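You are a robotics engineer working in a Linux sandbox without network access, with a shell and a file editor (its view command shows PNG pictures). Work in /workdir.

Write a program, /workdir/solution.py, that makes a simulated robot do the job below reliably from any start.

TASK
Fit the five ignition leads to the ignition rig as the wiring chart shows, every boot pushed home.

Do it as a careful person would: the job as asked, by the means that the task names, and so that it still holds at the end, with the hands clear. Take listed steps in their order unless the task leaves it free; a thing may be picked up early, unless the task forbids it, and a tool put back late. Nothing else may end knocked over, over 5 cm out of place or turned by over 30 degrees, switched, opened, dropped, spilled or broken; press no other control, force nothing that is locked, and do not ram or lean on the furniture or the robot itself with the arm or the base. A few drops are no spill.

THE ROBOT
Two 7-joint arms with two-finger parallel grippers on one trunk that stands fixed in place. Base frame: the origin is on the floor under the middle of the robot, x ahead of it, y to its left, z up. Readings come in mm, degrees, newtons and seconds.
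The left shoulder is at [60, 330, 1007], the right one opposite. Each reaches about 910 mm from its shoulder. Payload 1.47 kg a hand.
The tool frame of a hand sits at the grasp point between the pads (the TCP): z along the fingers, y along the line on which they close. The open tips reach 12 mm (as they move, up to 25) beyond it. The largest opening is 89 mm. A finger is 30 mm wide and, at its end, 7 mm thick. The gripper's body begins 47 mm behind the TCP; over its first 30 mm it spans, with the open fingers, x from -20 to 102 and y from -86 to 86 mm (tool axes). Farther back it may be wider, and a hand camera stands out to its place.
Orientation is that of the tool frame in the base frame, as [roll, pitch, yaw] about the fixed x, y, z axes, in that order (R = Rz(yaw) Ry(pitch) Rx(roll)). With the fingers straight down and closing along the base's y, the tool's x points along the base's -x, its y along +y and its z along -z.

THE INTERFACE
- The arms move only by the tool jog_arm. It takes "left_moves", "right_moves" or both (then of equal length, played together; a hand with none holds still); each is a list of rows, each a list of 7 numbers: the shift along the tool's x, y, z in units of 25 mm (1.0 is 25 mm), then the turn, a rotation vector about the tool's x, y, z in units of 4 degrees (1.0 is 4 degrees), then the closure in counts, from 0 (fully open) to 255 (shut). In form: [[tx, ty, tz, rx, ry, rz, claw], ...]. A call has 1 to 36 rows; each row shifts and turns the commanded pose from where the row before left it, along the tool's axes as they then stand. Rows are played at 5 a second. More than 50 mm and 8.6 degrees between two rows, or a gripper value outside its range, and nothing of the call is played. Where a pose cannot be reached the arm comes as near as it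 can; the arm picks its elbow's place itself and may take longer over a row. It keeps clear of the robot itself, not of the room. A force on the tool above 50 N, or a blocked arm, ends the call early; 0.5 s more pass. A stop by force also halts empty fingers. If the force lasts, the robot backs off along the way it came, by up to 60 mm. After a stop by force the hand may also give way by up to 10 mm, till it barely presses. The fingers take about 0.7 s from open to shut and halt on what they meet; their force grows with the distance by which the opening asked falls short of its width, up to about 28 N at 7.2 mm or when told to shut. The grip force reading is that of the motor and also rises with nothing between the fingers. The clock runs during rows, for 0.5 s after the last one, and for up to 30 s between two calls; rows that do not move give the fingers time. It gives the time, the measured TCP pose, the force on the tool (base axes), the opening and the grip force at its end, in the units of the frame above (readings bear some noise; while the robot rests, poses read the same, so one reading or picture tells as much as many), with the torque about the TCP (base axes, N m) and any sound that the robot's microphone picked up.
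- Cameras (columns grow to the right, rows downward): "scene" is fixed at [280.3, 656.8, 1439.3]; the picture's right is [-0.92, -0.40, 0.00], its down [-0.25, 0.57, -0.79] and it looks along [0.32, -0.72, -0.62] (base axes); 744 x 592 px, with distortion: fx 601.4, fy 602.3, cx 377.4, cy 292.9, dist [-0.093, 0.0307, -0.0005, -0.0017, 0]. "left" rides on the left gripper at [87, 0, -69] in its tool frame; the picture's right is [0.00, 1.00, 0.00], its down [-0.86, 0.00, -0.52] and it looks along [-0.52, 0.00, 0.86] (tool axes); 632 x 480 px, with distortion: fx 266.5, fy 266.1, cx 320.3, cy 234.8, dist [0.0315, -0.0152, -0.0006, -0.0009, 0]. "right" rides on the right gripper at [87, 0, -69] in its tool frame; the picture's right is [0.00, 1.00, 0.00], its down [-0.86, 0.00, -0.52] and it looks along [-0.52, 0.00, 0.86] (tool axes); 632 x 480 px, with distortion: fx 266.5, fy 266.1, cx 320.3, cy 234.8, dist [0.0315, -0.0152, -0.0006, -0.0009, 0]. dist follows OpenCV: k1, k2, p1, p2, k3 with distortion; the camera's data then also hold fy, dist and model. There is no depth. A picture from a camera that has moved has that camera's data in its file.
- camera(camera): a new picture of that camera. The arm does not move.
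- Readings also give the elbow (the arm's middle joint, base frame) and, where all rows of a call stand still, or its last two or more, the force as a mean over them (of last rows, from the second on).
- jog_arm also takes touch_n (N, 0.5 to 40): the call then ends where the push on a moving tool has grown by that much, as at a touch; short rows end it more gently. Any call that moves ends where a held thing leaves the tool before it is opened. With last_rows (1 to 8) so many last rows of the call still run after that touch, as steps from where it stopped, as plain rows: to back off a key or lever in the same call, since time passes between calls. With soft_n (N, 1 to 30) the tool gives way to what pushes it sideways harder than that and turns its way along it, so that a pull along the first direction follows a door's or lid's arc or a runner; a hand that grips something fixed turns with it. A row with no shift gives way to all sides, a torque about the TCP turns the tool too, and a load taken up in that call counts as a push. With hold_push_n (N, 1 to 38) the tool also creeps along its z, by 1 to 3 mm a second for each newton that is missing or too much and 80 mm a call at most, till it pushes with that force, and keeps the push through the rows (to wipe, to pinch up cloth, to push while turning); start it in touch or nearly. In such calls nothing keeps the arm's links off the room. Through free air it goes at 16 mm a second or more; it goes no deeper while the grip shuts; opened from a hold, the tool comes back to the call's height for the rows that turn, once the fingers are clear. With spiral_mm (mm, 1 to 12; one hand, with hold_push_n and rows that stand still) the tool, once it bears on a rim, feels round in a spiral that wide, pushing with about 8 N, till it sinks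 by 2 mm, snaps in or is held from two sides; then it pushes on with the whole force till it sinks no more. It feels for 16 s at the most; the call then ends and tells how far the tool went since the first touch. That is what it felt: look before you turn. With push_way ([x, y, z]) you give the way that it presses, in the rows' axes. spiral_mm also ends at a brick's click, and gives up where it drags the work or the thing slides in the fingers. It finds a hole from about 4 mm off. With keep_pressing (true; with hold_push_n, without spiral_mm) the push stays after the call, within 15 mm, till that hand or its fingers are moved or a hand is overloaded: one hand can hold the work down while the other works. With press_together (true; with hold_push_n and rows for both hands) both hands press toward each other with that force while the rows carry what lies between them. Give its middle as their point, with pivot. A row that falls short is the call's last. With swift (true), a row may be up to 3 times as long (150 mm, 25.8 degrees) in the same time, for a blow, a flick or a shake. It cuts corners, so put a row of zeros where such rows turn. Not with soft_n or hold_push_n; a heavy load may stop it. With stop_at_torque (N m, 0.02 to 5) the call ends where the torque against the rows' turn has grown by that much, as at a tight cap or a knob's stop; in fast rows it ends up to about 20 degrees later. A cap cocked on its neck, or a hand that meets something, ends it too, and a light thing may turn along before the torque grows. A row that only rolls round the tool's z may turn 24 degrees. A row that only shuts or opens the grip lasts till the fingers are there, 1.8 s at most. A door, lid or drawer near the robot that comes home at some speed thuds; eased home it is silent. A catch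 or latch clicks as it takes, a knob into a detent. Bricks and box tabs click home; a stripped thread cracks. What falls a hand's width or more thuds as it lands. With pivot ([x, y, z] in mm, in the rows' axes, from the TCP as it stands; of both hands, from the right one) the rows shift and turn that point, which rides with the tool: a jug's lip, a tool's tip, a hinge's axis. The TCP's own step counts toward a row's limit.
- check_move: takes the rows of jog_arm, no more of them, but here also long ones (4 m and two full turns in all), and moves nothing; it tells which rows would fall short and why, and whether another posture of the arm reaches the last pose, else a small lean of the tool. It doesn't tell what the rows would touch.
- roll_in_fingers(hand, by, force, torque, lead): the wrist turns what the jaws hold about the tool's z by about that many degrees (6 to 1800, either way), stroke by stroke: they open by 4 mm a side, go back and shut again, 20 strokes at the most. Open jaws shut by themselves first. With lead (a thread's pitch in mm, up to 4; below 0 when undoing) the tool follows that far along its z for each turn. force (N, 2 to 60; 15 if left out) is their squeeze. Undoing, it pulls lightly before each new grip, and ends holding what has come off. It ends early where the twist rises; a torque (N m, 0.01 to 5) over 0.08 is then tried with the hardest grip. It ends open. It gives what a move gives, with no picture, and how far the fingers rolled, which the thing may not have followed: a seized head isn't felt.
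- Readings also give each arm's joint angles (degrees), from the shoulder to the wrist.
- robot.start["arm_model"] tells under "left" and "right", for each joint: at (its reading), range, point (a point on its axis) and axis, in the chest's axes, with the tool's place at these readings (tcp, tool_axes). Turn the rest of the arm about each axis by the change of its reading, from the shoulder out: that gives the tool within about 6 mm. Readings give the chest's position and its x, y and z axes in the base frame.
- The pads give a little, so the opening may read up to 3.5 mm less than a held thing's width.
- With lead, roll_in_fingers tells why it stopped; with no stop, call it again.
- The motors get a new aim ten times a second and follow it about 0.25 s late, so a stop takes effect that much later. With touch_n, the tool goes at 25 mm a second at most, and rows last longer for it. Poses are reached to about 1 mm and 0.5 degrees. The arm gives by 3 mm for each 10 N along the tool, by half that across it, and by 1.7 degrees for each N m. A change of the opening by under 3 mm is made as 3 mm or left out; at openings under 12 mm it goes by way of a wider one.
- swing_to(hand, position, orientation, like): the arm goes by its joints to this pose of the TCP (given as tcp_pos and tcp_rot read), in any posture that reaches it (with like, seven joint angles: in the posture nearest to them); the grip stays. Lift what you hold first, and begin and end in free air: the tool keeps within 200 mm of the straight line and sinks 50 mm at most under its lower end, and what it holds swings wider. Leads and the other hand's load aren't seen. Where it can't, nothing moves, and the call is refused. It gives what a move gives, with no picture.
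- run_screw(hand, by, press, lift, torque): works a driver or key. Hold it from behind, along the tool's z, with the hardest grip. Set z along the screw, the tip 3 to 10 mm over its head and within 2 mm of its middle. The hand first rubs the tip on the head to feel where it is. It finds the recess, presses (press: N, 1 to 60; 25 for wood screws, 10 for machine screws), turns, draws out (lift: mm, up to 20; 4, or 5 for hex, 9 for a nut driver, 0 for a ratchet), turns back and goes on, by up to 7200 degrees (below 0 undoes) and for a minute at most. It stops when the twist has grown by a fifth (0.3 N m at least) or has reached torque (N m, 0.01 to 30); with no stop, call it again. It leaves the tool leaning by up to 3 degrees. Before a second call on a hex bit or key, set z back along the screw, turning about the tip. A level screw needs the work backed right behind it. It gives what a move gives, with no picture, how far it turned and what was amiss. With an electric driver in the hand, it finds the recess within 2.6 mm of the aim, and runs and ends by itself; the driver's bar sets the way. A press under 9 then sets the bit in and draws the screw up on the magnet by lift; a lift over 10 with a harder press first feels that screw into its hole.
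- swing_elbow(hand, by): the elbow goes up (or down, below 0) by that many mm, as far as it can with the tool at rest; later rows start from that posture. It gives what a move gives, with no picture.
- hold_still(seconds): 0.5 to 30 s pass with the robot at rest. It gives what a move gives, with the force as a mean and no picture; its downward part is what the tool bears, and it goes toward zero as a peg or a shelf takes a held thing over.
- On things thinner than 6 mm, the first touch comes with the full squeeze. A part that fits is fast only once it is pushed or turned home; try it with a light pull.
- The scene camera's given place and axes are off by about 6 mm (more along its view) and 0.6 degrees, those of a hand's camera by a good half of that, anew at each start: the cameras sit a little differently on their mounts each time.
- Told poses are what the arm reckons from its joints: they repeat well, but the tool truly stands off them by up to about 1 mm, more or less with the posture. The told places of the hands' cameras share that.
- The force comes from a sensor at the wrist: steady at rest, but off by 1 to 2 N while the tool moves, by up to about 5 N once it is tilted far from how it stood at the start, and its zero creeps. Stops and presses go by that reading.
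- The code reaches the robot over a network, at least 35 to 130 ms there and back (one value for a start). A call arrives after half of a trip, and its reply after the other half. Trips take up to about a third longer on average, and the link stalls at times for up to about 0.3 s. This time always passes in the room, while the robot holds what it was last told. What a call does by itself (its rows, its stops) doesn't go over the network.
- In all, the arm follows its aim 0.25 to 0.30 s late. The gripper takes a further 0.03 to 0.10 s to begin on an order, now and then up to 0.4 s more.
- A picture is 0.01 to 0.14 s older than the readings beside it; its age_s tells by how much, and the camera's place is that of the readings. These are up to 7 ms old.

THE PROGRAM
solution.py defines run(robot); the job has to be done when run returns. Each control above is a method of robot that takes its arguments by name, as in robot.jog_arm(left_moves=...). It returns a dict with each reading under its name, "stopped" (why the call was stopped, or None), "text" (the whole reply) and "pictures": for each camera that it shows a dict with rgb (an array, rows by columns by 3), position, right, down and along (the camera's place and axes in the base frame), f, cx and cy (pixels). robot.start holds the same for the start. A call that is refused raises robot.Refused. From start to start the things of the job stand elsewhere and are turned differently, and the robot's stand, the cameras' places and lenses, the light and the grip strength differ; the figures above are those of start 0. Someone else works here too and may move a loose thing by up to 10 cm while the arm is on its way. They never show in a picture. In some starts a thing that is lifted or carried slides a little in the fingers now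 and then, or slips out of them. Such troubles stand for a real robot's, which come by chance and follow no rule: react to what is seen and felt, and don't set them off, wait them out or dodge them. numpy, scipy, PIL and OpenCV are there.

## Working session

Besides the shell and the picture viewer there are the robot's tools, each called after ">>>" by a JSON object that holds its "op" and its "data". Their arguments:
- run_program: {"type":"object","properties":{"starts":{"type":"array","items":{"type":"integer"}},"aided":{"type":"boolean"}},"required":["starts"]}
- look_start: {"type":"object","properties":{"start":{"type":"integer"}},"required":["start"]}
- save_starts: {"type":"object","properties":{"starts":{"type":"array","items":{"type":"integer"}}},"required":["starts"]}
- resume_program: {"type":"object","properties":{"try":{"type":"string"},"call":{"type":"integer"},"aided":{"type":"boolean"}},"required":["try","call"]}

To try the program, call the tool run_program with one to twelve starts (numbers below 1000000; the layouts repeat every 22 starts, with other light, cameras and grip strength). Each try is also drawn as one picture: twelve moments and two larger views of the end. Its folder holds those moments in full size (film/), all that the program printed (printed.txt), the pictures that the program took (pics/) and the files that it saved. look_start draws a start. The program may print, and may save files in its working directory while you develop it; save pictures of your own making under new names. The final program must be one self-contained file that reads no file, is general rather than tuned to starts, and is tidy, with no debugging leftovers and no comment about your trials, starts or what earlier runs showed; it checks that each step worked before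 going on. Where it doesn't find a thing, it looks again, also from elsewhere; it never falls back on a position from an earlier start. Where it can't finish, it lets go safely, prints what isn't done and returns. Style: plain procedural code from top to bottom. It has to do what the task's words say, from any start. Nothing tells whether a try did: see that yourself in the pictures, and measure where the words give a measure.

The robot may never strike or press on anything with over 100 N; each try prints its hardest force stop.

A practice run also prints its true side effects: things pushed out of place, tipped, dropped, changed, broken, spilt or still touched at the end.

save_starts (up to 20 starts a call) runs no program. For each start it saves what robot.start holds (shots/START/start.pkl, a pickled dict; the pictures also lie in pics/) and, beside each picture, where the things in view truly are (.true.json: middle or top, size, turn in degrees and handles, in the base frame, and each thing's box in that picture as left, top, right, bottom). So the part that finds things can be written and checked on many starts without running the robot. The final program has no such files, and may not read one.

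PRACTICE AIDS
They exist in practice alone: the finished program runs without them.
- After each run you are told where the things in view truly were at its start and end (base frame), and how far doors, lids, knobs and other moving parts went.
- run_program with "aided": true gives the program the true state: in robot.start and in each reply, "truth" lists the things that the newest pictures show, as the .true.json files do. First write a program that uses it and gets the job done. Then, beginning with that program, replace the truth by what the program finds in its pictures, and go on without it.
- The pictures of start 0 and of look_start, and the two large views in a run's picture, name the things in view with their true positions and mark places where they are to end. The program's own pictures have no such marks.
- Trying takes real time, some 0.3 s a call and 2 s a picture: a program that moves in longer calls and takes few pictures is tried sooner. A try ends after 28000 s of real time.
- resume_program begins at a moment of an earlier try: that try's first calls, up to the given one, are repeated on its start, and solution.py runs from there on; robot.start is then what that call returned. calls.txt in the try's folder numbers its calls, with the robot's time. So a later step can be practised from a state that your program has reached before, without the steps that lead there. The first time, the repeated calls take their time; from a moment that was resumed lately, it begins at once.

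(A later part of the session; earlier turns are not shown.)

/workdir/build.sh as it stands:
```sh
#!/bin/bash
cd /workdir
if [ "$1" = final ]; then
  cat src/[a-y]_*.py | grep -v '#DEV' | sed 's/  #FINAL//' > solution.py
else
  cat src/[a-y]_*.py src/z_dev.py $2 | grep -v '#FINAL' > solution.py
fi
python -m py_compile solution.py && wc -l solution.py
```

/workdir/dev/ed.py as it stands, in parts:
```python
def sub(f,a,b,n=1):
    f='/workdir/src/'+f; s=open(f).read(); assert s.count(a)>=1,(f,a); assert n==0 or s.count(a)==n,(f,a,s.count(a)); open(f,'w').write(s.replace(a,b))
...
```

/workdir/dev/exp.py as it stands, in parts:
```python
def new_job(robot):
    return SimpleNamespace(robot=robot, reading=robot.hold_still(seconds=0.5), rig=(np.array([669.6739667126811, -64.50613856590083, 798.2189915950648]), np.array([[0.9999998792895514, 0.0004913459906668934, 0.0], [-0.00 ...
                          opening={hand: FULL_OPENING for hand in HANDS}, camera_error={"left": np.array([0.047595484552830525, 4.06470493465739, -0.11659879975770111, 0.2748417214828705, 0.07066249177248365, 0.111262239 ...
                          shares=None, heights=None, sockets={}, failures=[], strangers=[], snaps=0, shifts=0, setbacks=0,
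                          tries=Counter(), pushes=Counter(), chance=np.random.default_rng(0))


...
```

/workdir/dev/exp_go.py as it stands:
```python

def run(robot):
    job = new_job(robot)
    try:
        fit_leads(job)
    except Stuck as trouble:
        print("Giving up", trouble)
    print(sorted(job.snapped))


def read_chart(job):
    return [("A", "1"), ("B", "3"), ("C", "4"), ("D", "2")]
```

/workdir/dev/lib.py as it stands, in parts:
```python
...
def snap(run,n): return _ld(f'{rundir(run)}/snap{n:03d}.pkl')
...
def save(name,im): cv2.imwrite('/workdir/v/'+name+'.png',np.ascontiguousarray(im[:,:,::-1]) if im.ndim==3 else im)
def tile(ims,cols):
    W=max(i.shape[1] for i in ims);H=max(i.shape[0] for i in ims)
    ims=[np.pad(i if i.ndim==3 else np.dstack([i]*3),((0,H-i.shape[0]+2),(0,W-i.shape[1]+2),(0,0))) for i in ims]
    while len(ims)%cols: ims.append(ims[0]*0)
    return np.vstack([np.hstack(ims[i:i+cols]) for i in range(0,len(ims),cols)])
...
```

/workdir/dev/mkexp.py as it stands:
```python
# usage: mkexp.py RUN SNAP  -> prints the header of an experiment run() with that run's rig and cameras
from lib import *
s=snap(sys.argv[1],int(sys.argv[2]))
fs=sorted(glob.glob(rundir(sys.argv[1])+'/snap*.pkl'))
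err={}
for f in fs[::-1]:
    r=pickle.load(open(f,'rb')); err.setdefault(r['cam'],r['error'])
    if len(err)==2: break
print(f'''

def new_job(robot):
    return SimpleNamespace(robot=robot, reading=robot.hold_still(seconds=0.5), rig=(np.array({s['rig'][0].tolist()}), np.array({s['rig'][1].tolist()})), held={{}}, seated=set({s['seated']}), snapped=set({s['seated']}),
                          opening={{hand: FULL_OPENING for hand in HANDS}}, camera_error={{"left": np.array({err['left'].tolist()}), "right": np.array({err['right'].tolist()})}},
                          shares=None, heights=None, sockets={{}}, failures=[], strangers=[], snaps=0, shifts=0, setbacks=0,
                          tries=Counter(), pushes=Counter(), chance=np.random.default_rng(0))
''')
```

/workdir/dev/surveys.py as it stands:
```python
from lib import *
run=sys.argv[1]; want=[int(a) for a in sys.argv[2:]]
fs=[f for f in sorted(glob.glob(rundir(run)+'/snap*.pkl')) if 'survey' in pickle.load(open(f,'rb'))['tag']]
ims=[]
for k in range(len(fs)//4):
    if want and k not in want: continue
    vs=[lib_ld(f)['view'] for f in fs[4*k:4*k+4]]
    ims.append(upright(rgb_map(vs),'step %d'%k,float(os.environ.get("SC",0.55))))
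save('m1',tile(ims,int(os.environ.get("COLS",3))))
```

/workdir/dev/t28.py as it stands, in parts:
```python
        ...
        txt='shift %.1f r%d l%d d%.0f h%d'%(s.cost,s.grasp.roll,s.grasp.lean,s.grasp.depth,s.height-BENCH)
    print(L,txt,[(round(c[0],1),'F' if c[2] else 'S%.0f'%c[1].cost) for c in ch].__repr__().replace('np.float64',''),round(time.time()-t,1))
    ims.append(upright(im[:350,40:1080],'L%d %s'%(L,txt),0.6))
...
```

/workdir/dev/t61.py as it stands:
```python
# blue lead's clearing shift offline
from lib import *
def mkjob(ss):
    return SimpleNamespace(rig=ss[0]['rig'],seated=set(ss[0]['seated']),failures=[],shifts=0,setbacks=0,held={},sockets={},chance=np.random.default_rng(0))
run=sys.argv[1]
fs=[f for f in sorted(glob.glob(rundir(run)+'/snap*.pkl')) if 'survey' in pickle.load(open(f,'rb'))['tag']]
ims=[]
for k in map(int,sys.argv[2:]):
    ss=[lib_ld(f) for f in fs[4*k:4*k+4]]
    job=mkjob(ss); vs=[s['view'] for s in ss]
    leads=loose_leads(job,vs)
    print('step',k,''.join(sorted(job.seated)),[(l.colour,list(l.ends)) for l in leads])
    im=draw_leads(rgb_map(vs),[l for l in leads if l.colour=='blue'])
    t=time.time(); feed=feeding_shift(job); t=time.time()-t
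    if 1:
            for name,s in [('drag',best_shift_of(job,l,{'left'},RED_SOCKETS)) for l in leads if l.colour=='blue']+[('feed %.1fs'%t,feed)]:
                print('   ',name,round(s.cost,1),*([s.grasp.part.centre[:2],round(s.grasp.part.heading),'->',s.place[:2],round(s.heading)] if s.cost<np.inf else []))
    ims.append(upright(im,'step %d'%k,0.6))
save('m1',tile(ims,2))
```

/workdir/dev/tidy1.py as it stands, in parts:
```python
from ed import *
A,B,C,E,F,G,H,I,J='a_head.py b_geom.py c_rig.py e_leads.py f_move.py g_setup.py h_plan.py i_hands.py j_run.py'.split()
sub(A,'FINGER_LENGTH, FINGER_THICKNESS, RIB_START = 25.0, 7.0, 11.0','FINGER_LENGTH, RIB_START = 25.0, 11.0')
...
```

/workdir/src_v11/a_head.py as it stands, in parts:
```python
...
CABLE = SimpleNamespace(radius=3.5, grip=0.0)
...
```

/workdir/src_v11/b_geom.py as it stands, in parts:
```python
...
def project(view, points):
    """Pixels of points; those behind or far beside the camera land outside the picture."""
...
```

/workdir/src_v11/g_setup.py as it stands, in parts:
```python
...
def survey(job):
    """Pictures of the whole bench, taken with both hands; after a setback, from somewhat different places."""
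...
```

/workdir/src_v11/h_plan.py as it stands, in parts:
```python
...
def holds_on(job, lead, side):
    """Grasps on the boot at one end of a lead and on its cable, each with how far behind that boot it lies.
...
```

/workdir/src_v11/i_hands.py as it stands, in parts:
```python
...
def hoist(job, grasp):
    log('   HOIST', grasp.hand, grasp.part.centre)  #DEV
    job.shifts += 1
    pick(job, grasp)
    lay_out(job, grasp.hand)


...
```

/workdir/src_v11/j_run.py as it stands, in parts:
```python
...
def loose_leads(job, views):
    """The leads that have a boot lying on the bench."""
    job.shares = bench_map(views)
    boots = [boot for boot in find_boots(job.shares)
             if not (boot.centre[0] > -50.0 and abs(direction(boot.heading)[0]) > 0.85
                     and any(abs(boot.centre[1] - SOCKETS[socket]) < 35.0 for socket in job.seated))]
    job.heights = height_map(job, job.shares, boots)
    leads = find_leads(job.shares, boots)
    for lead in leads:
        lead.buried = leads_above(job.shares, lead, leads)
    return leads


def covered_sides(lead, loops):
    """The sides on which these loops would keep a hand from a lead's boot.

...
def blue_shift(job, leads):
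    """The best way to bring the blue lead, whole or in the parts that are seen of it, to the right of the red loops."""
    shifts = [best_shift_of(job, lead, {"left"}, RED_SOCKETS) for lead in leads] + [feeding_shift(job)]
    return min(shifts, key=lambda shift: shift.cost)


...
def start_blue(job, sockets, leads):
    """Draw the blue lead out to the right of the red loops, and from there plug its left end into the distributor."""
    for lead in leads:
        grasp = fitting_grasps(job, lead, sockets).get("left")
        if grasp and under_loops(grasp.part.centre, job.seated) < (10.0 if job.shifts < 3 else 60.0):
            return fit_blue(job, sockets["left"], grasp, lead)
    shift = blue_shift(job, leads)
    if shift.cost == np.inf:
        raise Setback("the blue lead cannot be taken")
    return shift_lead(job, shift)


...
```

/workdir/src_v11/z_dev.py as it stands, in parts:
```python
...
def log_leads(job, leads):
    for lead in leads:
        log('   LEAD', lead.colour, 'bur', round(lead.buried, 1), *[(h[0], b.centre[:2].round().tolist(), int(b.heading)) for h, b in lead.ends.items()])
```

View /workdir/v/m1.png

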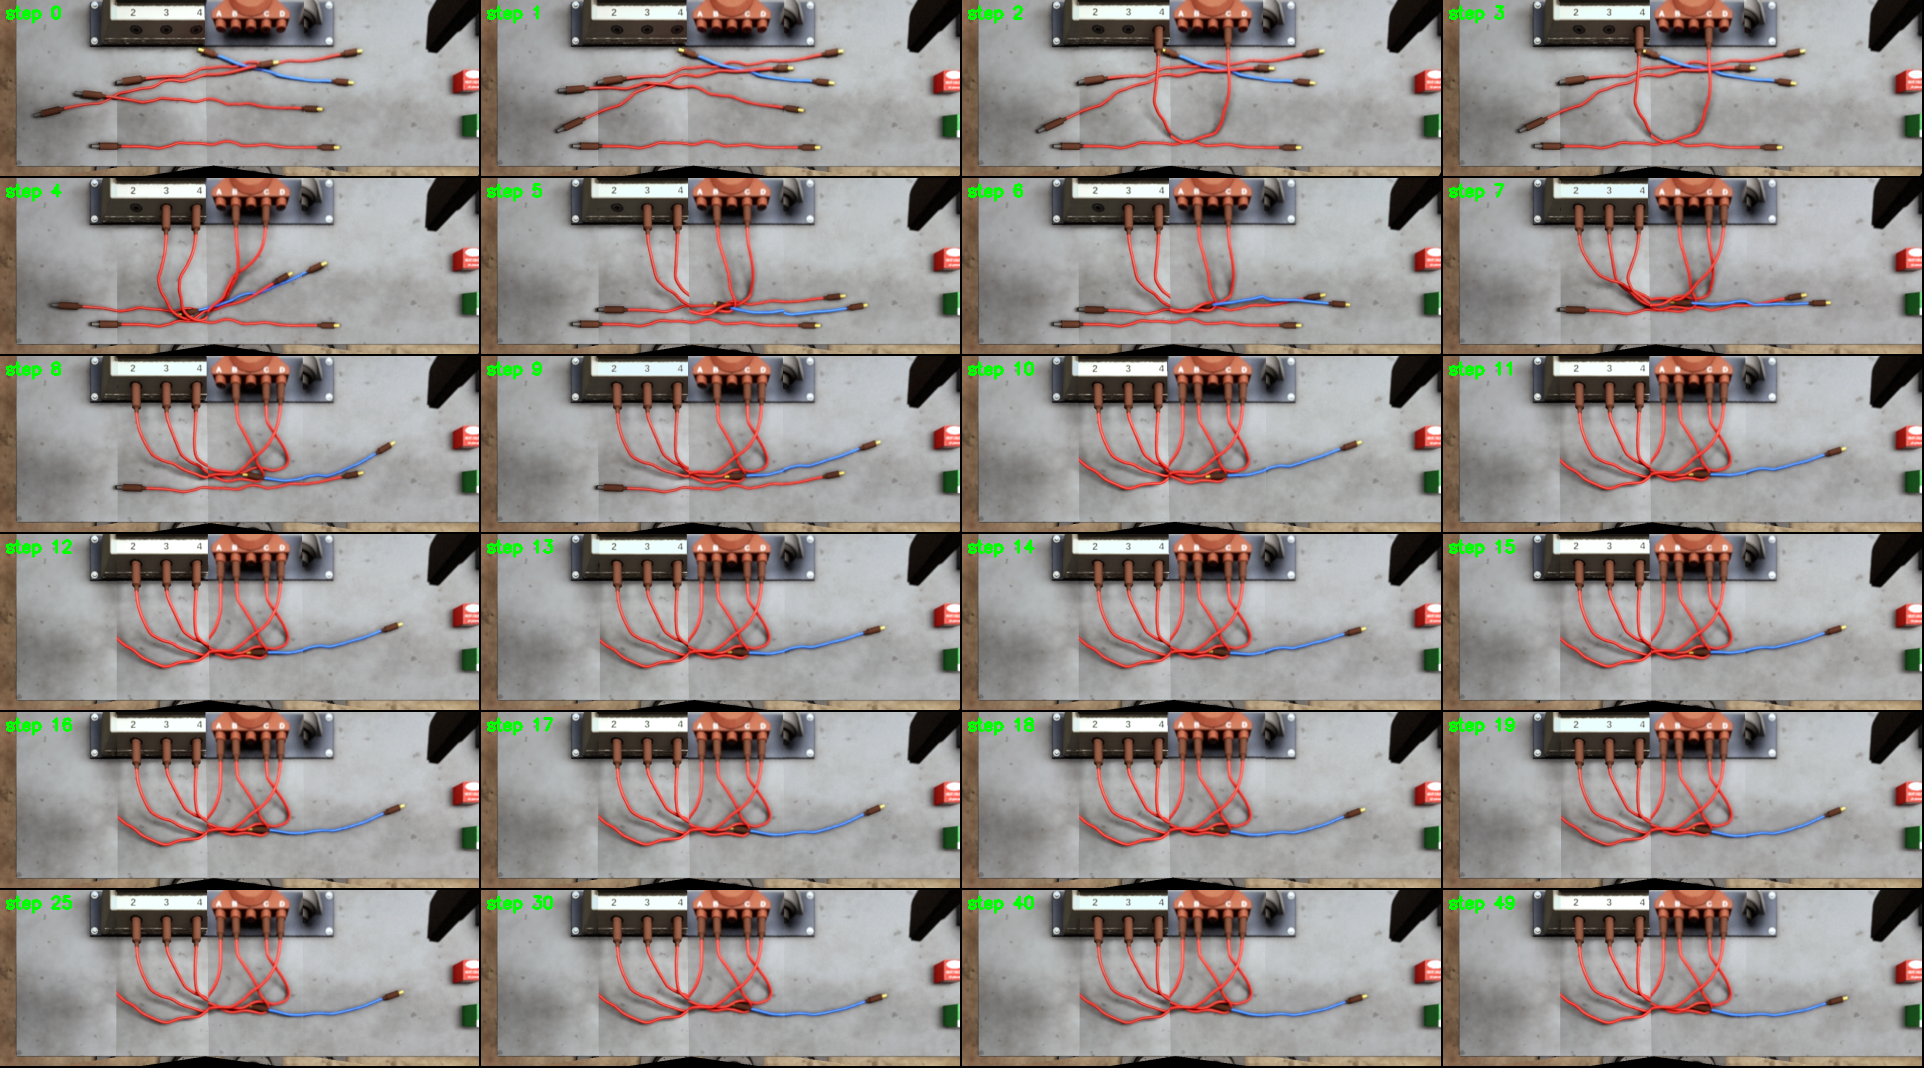

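```bash
cd /workdir/dev && cat > t79.py <<'E'
from lib import *
run=sys.argv[1]
ims=[]
for n,p in eval(sys.argv[2]):
    v=snap(run,n)['view']; u,w=project(v,np.array([*p,-50.])).astype(int)
    im=cv2.getRectSubPix(v.rgb,(120,100),(float(u),float(w)))
    im=cv2.resize(im,None,fx=4,fy=4,interpolation=cv2.INTER_CUBIC)[::-1,::-1].copy(); cv2.putText(im,str(n),(5,18),0,0.6,(0,255,0),2); ims.append(im)
save('m2',tile(ims,4))
E
python3 t79.py 056_start500021 "[(32,(-50,20)),(40,(-50,20)),(50,(-200,100)),(56,(-190,0)),(62,(-190,0)),(72,(-190,0)),(78,(-170,0)),(94,(-170,0)),(92,(-170,0)),(96,(-170,0)),(142,(-170,0)),(328,(-170,0))]"; python3 t61.py 056_start500021 10 11 12 20 49; sed -n 472,497p ../runs/056_start500021/calls.txt | tr '\n' ';'
```

```text
step 10 1234ABCD [('blue', ['left', 'right'])]
    drag 1.2 [-102. -330.] -72 -> [-100. -450.] -79
    feed 0.0s inf
step 11 1234ABCD [('blue', ['left', 'right'])]
    drag 1.1 [-116. -340.] -72 -> [-100. -450.] -79
    feed 0.0s inf
step 12 1234ABCD [('blue', ['right'])]
    drag 1.2 [-112. -336.] -72 -> [-100. -450.] -79
    feed 0.0s inf
step 20 1234ABCD [('blue', ['right'])]
    drag 1.1 [-130. -336.] -66 -> [-120. -450.] -79
    feed 0.0s inf
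step 49 1234ABCD [('red', ['right']), ('blue', ['right'])]
    drag 1.1 [-152. -342.] -72 -> [-150. -450.] -83
    feed 0.0s inf
472 822.9 s camera;473 829.4 s jog_arm;474 829.4 s camera;475 832.0 s jog_arm;476 832.0 s camera;477 834.5 s jog_arm;478 837.5 s jog_arm;479 838.8 s jog_arm;480 841.5 s jog_arm;481 846.0 s jog_arm;482 848.8 s jog_arm;483 850.4 s jog_arm;484 851.3 s jog_arm;485 852.1 s swing_to;486 853.5 s jog_arm;487 855.0 s jog_arm;488 858.3 s jog_arm;489 860.5 s jog_arm;490 860.5 s camera;491 862.8 s jog_arm;492 862.9 s camera;493 865.1 s jog_arm;494 865.2 s camera;495 867.4 s jog_arm;496 867.5 s camera;497 874.0 s jog_arm;
```

View /workdir/v/m2.png

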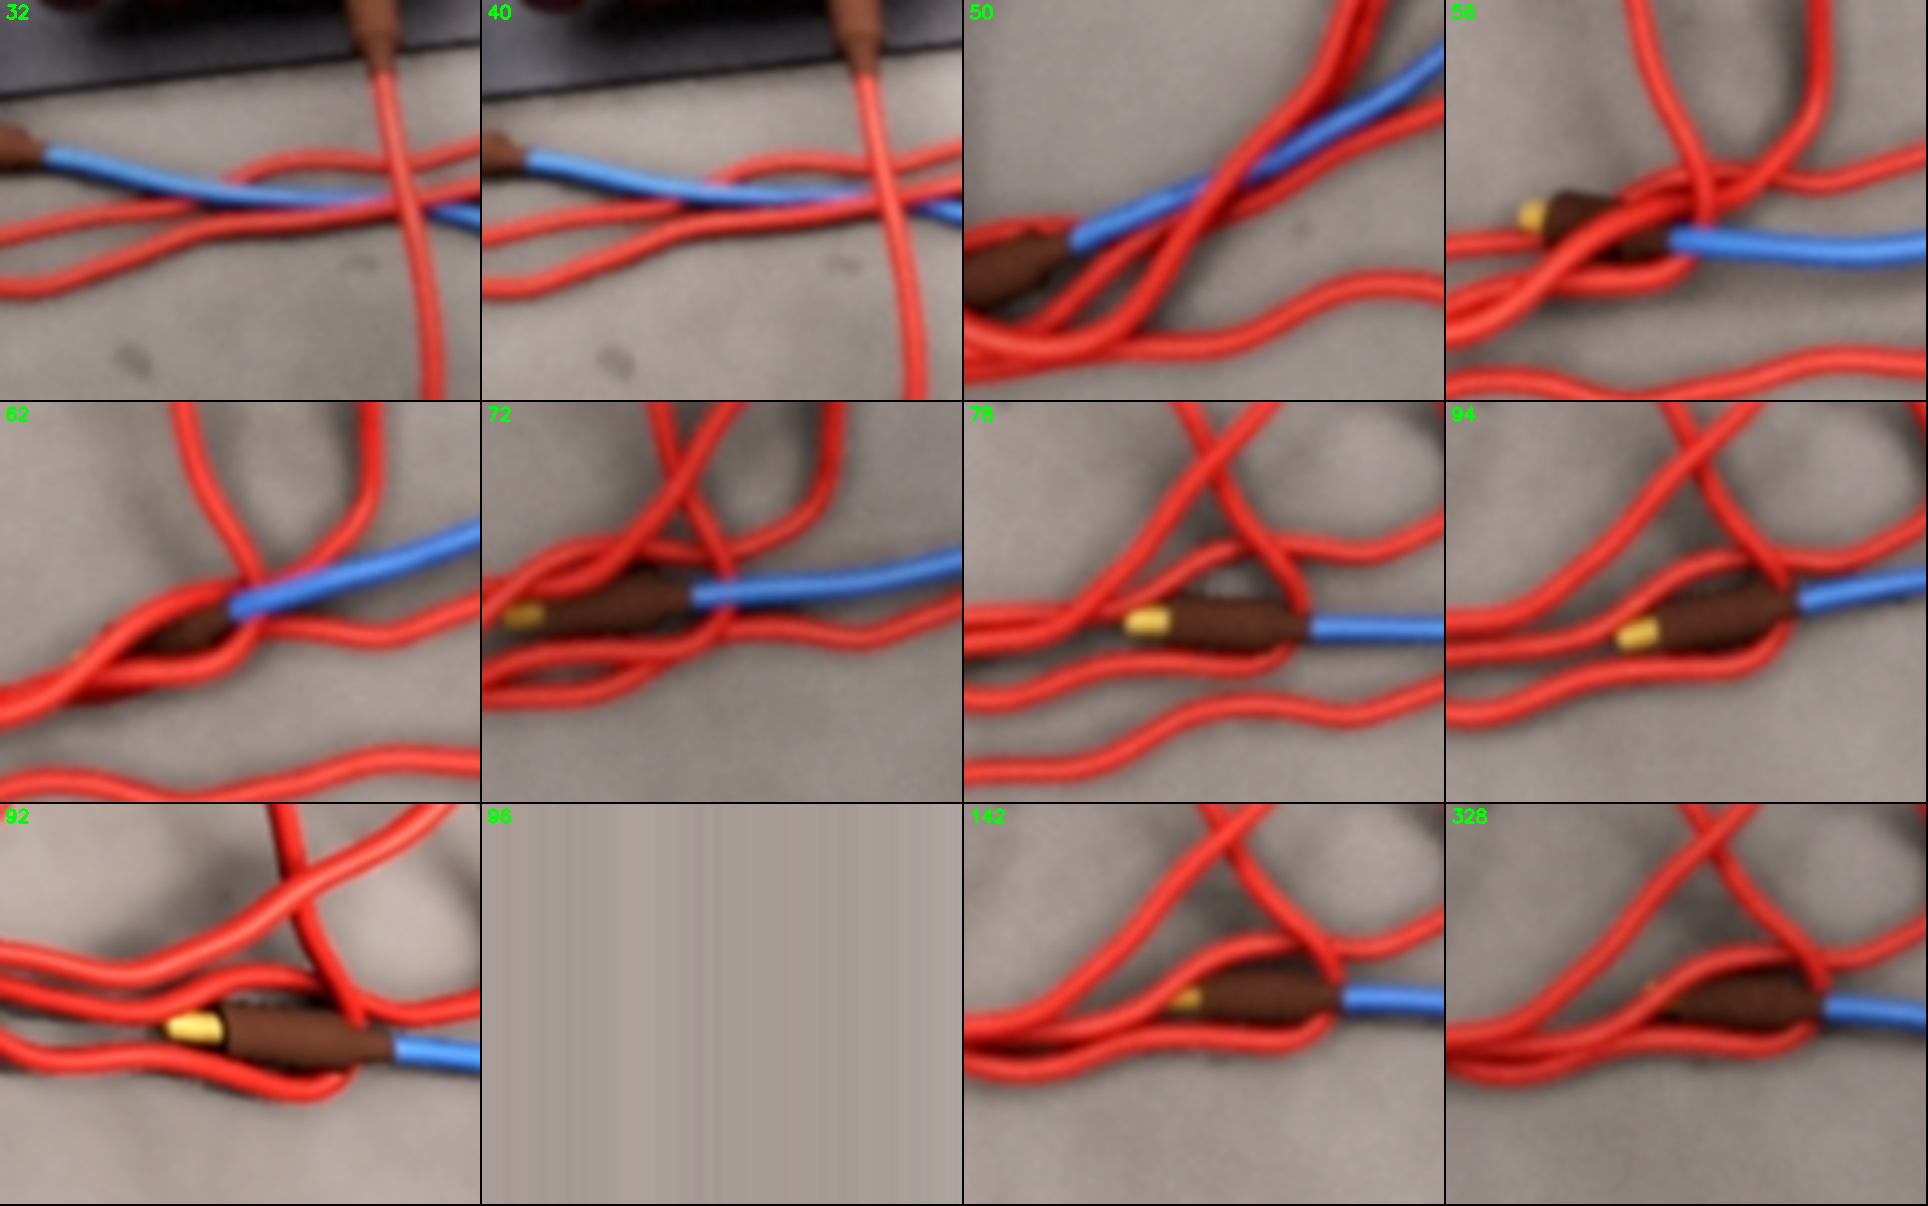

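```bash
cd /workdir/dev && python3 mkexp.py 056_start500021 95 > exp.py && cat >> exp.py <<'E'

def run(robot):
    job = new_job(robot)
    job.sockets = {"left": "middle", "right": "coil"}
    leads = loose_leads(job, survey(job))
    shift = blue_shift(job, leads)
    hoist(job, shift.grasp)
    log_leads(job, loose_leads(job, survey(job)))
E
cd .. && ./build.sh dev dev/exp.py
```

```text
1688 solution.py
```

>>> {"op": "resume_program", "data": {"try": "056_start500021", "call": 520, "aided": true}}

```text
start 500021: the program ran to its end; ended at 1013 s after 47 calls; force stops 0; side effects: none; picture: runs/057_start500021/film.png
truly, at the start (base frame, mm): plug lead middle [333.0, 61.0, 744.0]; long boot middle [331.0, 335.0, 748.0], turned 0.0 degrees; short boot middle [329.0, -202.0, 747.0], turned 0.0 degrees; plug lead middle [474.0, 204.0, 745.0]; long boot middle [411.0, 471.0, 748.0], turned 13.0 degrees; short boot middle [523.0, -54.0, 754.0], turned 10.0 degrees; plug lead middle [522.0, 5.0, 744.0]; long boot middle [486.0, 277.0, 748.0], turned 8.0 degrees; short boot middle [554.0, -256.0, 747.0], turned 9.0 degrees; plug lead middle [436.0, 101.0, 744.0]; long boot middle [453.0, 374.0, 749.0], turned -10.0 degrees; short boot middle [420.0, -162.0, 747.0], turned -3.0 degrees; coil lead middle [507.0, -70.0, 747.0]; short boot middle [554.0, 92.0, 748.0], turned 169.0 degrees; short boot middle [483.0, -236.0, 747.0], turned -5.0 degrees
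truly, at the end (base frame, mm): plug lead middle [439.0, 86.0, 781.0]; long boot middle [556.0, 250.0, 798.0], turned -88.0 degrees; short boot middle [560.0, -75.0, 798.0], turned 87.0 degrees; plug lead middle [428.0, 176.0, 779.0]; long boot middle [556.0, 310.0, 798.0], turned -88.0 degrees; short boot middle [560.0, 45.0, 798.0], turned 88.0 degrees; plug lead middle [440.0, 51.0, 770.0]; long boot middle [557.0, 190.0, 798.0], turned -88.0 degrees; short boot middle [560.0, 14.0, 798.0], turned 91.0 degrees; plug lead middle [442.0, 4.0, 769.0]; long boot middle [557.0, 130.0, 798.0], turned -90.0 degrees; short boot middle [560.0, -45.0, 798.0], turned 94.0 degrees; coil lead middle [400.0, -298.0, 744.0]; short boot middle [413.0, -131.0, 747.0], turned -7.0 degrees; short boot middle [392.0, -467.0, 747.0], turned 0.0 degrees; box of valve collets middle [480.0, -520.0, 756.0], turned -90.0 degrees
```

```bash
cd /workdir && d=$(ls -d runs/* | tail -1) && echo $d && sed 's/ J \[.*\]//; s/np.float64//g' $d/log.txt | grep -v "push\|survey\|withdraw\| pic " | cut -c1-165 | head -60; cd dev; python3 surveys.py $(basename $d)
```

```text
runs/057_start500021
  #2 914.0 swing L [-124.3  440.4  190.5] [ 8.  -8.   0.1] F [0.1 0.5 0.1] w 88.8  
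   HOIST right [-112.  -338.   -51.2]
  #12 930.1 aim_at_boot R [ -56.6 -297.    82.5] [-72.2  -8.1 -26. ] F [ 0.3 -0.2 -0.8] w 88.8  
  #14 932.8 hover R [-115.2 -328.8   28.5] [-72.1   0.1  -0.1] F [ 0.3  0.1 -0.2] w 88.8  
   TRUTH quality 0.67 8.0 est [-111.6 -337.   -51.7] -72.5 -7.6 err(along,across,z) [ 0.5  0.8 -1.5] yaw 19.0 tilt 90
   GRASP right 8.0 along -10.0 turn 0.0 lean 0.0 roll 0.0 depth 6.5
  #16 935.4 close_on R [-114.7 -327.6   -5.5] [-72.1   0.1  -0.1] F [ 0.   0.  -0.5] w 22.7  
  #17 938.4 close_on R [-114.9 -327.1  -32.5] [-72.6   0.1  -0.1] F [ 0.1 -0.1 -0.3] w 22.7  
  #18 939.6 set_opening R [-114.6 -327.   -32.5] [-72.6  -0.    0.4] F [ 0.2 -0.4 -0.3] w 16.0  
   LAYOUT right blue 0.0 [-111.3 -336.9  -50.2] [-175.  -115.   -59.2]
  #20 941.2 swing L [-124.4  440.5  190.7] [ 7.9 -7.9 -0.1] F [0.1 0.6 0.3] w 88.8  
  #21 942.6 lay_out L [-123.5  501.2  190.9] [ 7.9 -8.  -0.1] F [0.1 0.6 0.5] w 88.8  
  #22 947.6 lay_out R [-114.8 -327.3   63.8] [-72.6  -0.    0.4] F [-0.   0.2 -0.7] w 16.0  
  #23 951.9 lay_out R [-149.5 -385.7   87. ] [-78.8  -0.4   0. ] F [ 0.6  6.4 -1.9] w 15.7 row 18 (right hand): the force on the tool changed by as much as was asked
  #24 959.6 lay_out R [-160.9 -307.   239.8] [-86.9   0.3  28.5] F [ 0.3  2.  -1.9] w 15.7  
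  #25 963.2 lay_out R [-165.2 -273.1  300.5] [-90.    0.7  39.9] F [ 0.5  2.5 -3.1] w 15.7  
  #26 968.2 lay_out R [-165.8 -180.5  293.6] [-90.   -0.3  40.1] F [ 0.  -0.3 -0.2] w 15.7  
  #27 975.9 lay_out R [-158.4 -306.1  193.8] [-89.9   0.3  10.2] F [-0.1 -0.1 -0.4] w 15.7  
  #28 983.7 lay_out R [-155.2 -400.3   57.3] [-90.   -0.1   0.2] F [-0.   0.3 -0.6] w 15.7  
  #29 985.1 carry_to R [-155.6 -400.    63.7] [-90.   -0.1   0.2] F [-0.   0.6 -1.1] w 15.7  
  #30 987.1 carry_to R [-174.8 -415.3   62.4] [-90.    0.1  -0.2] F [ 0.3  0.1 -0.8] w 15.7  
  #31 991.5 carry_to R [-175.2 -441.9  -14.2] [-90.   -0.2   0.1] F [ 0.3  0.1 -1.1] w 15.7  
  #32 993.3 lay_down R [-175.1 -442.   -32.5] [-90.   -0.2   0.1] F [ 0.1 -0.2 -0.5] w 15.7  
  #33 994.5 set_opening R [-175.2 -442.   -32.5] [-90.   -0.2   0.1] F [-0.1 -0.1 -0.1] w 19.2  
  #35 997.1 swing L [-124.3  440.4  190.7] [ 7.9 -7.8  0. ] F [0.2 0.4 0.5] w 88.8  
   LEAD blue bur 0.0 ('l', [-156.0, -116.0], 84) ('r', [-178.0, -454.0], -90)
```

View /workdir/v/m1.png

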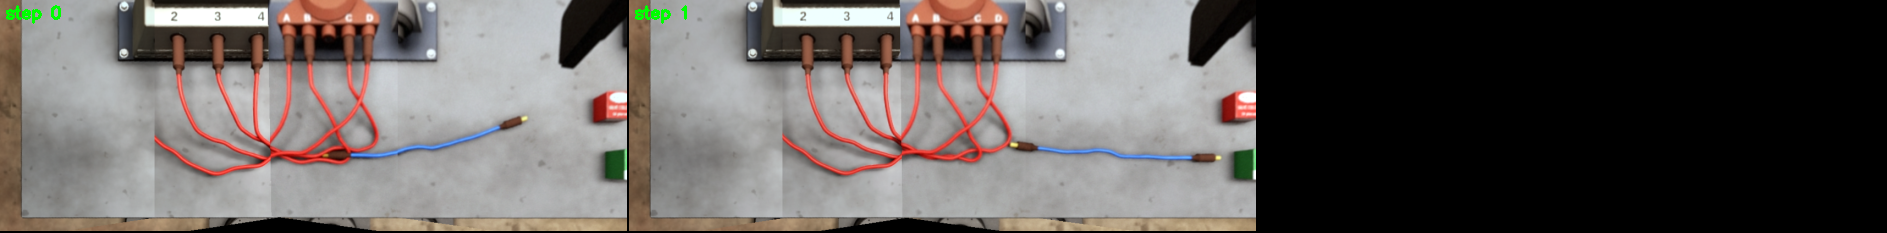

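```bash
cd /workdir/dev && cat > p_tmp.py <<'E'
from ed import *
sub('j_run.py','''and from there plug its left end into the distributor."""
''','''and from there plug its left end into the distributor.

    Every third time it is lifted out instead of dragged, as its boot may have hooked on a loop.
    """
''')
sub('j_run.py',"""    shift = blue_shift(job, leads)
    if shift.cost == np.inf:
""","""    for lead in leads:
        holds = holds_on(job, lead, "right") if job.shifts % 3 == 2 else []
        if holds and holds[0].part.kind != CABLE:
            return hoist(job, holds[0])
    shift = blue_shift(job, leads)
    if shift.cost == np.inf:
""")
E
python3 p_tmp.py && python3 mkexp.py 056_start500021 95 > exp.py && cat exp_go.py >> exp.py && cd .. && ./build.sh dev dev/exp.py
```

```text
1699 solution.py
```

>>> {"op": "resume_program", "data": {"try": "056_start500021", "call": 472, "aided": true}}

```text
start 500021: the program ran to its end; ended at 1152 s after 179 calls; force stops 0; side effects: none; picture: runs/058_start500021/film.png
truly, at the start (base frame, mm): plug lead middle [333.0, 61.0, 744.0]; long boot middle [331.0, 335.0, 748.0], turned 0.0 degrees; short boot middle [329.0, -202.0, 747.0], turned 0.0 degrees; plug lead middle [474.0, 204.0, 745.0]; long boot middle [411.0, 471.0, 748.0], turned 13.0 degrees; short boot middle [523.0, -54.0, 754.0], turned 10.0 degrees; plug lead middle [522.0, 5.0, 744.0]; long boot middle [486.0, 277.0, 748.0], turned 8.0 degrees; short boot middle [554.0, -256.0, 747.0], turned 9.0 degrees; plug lead middle [436.0, 101.0, 744.0]; long boot middle [453.0, 374.0, 749.0], turned -10.0 degrees; short boot middle [420.0, -162.0, 747.0], turned -3.0 degrees; coil lead middle [507.0, -70.0, 747.0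]; short boot middle [554.0, 92.0, 748.0], turned 169.0 degrees; short boot middle [483.0, -236.0, 747.0], turned -5.0 degrees
truly, at the end (base frame, mm): plug lead middle [439.0, 87.0, 779.0]; long boot middle [556.0, 250.0, 798.0], turned -88.0 degrees; short boot middle [560.0, -75.0, 798.0], turned 89.0 degrees; plug lead middle [428.0, 176.0, 778.0]; long boot middle [556.0, 310.0, 798.0], turned -88.0 degrees; short boot middle [560.0, 45.0, 798.0], turned 88.0 degrees; plug lead middle [441.0, 52.0, 769.0]; long boot middle [557.0, 190.0, 798.0], turned -88.0 degrees; short boot middle [560.0, 15.0, 798.0], turned 89.0 degrees; plug lead middle [442.0, 4.0, 768.0]; long boot middle [557.0, 130.0, 798.0], turned -90.0 degrees; short boot middle [560.0, -46.0, 798.0], turned 94.0 degrees; coil lead middle [471.0, -86.0, 792.0]; short boot middle [560.0, -15.0, 798.0], turned -88.0 degrees; short boot middle [560.0, -155.0, 798.0], turned 92.0 degrees; box of valve collets middle [480.0, -520.0, 756.0], turned -90.0 degrees
['1', '2', '3', '4', 'A', 'B', 'C', 'D', 'coil', 'middle']
```

```bash
cd /workdir && d=$(ls -d runs/* | tail -1) && echo $d && sed 's/ J \[.*\]//; s/np.float64//g' $d/log.txt | grep "STEP\|SHIFT\|HOIST\|lay_out\|carry_to\|INSERT\|OUT\|SETBACK\|LEAD" | cut -c1-165 | head -70
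```

```text
runs/058_start500021
   OUT {'2': (0.75), '4': (-0.5), 'A': (0.25), 'D': (-0.25), 'B': (-0.25), '1': (0.25), '3': (0.5), 'C': (0.0)}
STEP blue middle coil 0 t 835.7
   LEAD blue bur 0.0 ('l', [-178.0, -2.0], 96) ('r', [-102.0, -330.0], -72)
   SHIFT 1.2 right blue 8.0 [-102.  -330.   -51.2] -> [-100.  -450.   -59.2] -79 -7
  #20 855.9 carry_to R [-104.6 -320.4   10.9] [-72.9  -0.1   0.1] F [ 0.1 -0.2 -0.8] w 16.0  
  #21 860.4 carry_to R [-104.4 -394.8    9.5] [-77.5  -0.7   0. ] F [-0.1  6.3 -0.7] w 16.0 row 20 (right hand): the force on the tool changed by as much as was aske
   OUT {'2': (0.25), '4': (-1.0), 'A': (0.0), 'D': (-0.25), 'B': (-0.25), '1': (0.0), '3': (0.5), 'C': (0.0)}
STEP blue middle coil 0 t 881.9
   LEAD blue bur 0.0 ('l', [-172.0, -10.0], 90) ('r', [-114.0, -340.0], -72)
   SHIFT 1.1 right blue 8.0 [-114.  -340.   -51.2] -> [-100.  -450.   -59.2] -79 -13
  #44 901.4 carry_to R [-115.7 -329.6    4.3] [-73.4  -0.1  -0.3] F [ 0.1  0.1 -0.7] w 15.7  
  #45 905.5 carry_to R [-107.7 -394.     4.1] [-77.3  -0.3  -0.1] F [-0.   6.3 -0.7] w 15.7 row 18 (right hand): the force on the tool changed by as much as was aske
   OUT {'2': (0.5), '4': (-0.75), 'A': (0.0), 'D': (0.0), 'B': (0.25), '1': (0.25), '3': (0.5), 'C': (0.25)}
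STEP blue middle coil 0 t 926.9
   LEAD blue bur 0.0 ('r', [-112.0, -338.0], -72)
   HOIST right [-112.  -338.   -51.2]
   LAYOUT right blue 0.0 [-111.4 -338.4  -50.2] [-175.  -115.   -59.2]
  #70 945.8 lay_out L [-124.3  500.2  190.3] [ 8. -8.  0.] F [-0.   0.8  0.6] w 88.8  
  #71 950.8 lay_out R [-114.7 -328.8   63. ] [-72.5   0.1   0.2] F [-0.   0.3 -0.7] w 16.0  
  #72 955.0 lay_out R [-149.2 -386.3   86.3] [-78.7  -0.2   0.1] F [ 0.9  6.5 -2. ] w 16.0 row 18 (right hand): the force on the tool changed by as much as was asked
  #73 962.8 lay_out R [-161.1 -307.   238.4] [-86.3   0.7  28.5] F [ 0.2  2.1 -2.2] w 15.7  
  #74 966.5 lay_out R [-166.3 -273.6  299.7] [-89.4   0.7  39.9] F [ 0.5  2.8 -3.6] w 15.7  
  #75 971.2 lay_out R [-165.9 -181.5  293.5] [-90.6  -0.1  40.2] F [ 0.1 -0.4 -0.3] w 15.7  
  #76 978.9 lay_out R [-157.6 -306.   193.2] [-90.   -0.2  10.2] F [-0.   0.3 -0.5] w 15.7  
  #77 986.7 lay_out R [-154.4 -404.3   58.9] [-89.8   0.4   0. ] F [-0.   0.1 -0.5] w 15.7  
  #78 987.5 carry_to R [-155.2 -404.2   62.1] [-89.7   0.3  -0.2] F [ 0.1  0.3 -0.9] w 15.7  
  #79 989.5 carry_to R [-174.7 -414.8   62.3] [-90.3   0.1   0.3] F [-0.   0.2 -0.9] w 15.7  
  #80 993.9 carry_to R [-174.8 -441.7  -14. ] [-89.9   0.1   0.2] F [-0.   0.1 -0.8] w 15.7  
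   OUT {'2': (0.5), '4': (-1.25), 'A': (-1.0), 'D': (-0.75), 'B': (-0.75), '1': (0.0), '3': (0.25), 'C': (0.0)}
STEP blue middle coil 0 t 1015.5
   LEAD blue bur 0.0 ('l', [-154.0, -116.0], 84) ('r', [-176.0, -454.0], -90)
   INSERT middle 0.0 0.0 [ 1.8 -0.2 -0.2] [-0.1 -0.  -1. ]
   OUT {'2': (-0.25), '4': (-1.25), 'A': (-1.0), 'D': (-0.75), 'middle': (-0.5), 'B': (-0.25), '1': (0.25), '3': (-0.25), 'C': (0.0)}
STEP blue middle coil 1 t 1087.7
   LEAD blue bur 0.0 ('r', [-220.0, -214.0], -102)
   INSERT coil 0.0 0.0 [ 1.7 -0.3 -1.2] [-1.6 -0.6 -2.8]
   OUT {'2': (0.75), '4': (-1.0), 'coil': (-1.0), 'A': (-0.5), 'D': (0.0), 'middle': (-0.5), 'B': (0.5), '1': (0.25), '3': (0.5), 'C': (0.25)}
```

```bash
cd /workdir && cp -r src src_v12; ./build.sh final; wc -l solution.py; awk 'length>120' solution.py | wc -l; grep -n "DEV" solution.py | head; python -c "import ast;ast.parse(open('solution.py').read())"; cp solution.py old/final_candidate_4.py; ls
```

```text
1575 solution.py
1575 solution.py
0
__pycache__
build.sh
dev
old
pics
runs
shots
solution.py
src
src_v1
src_v10
src_v11
src_v12
src_v2
src_v2b
src_v3
src_v4
src_v5
src_v6
src_v7
src_v8
src_v9
start0
v
```

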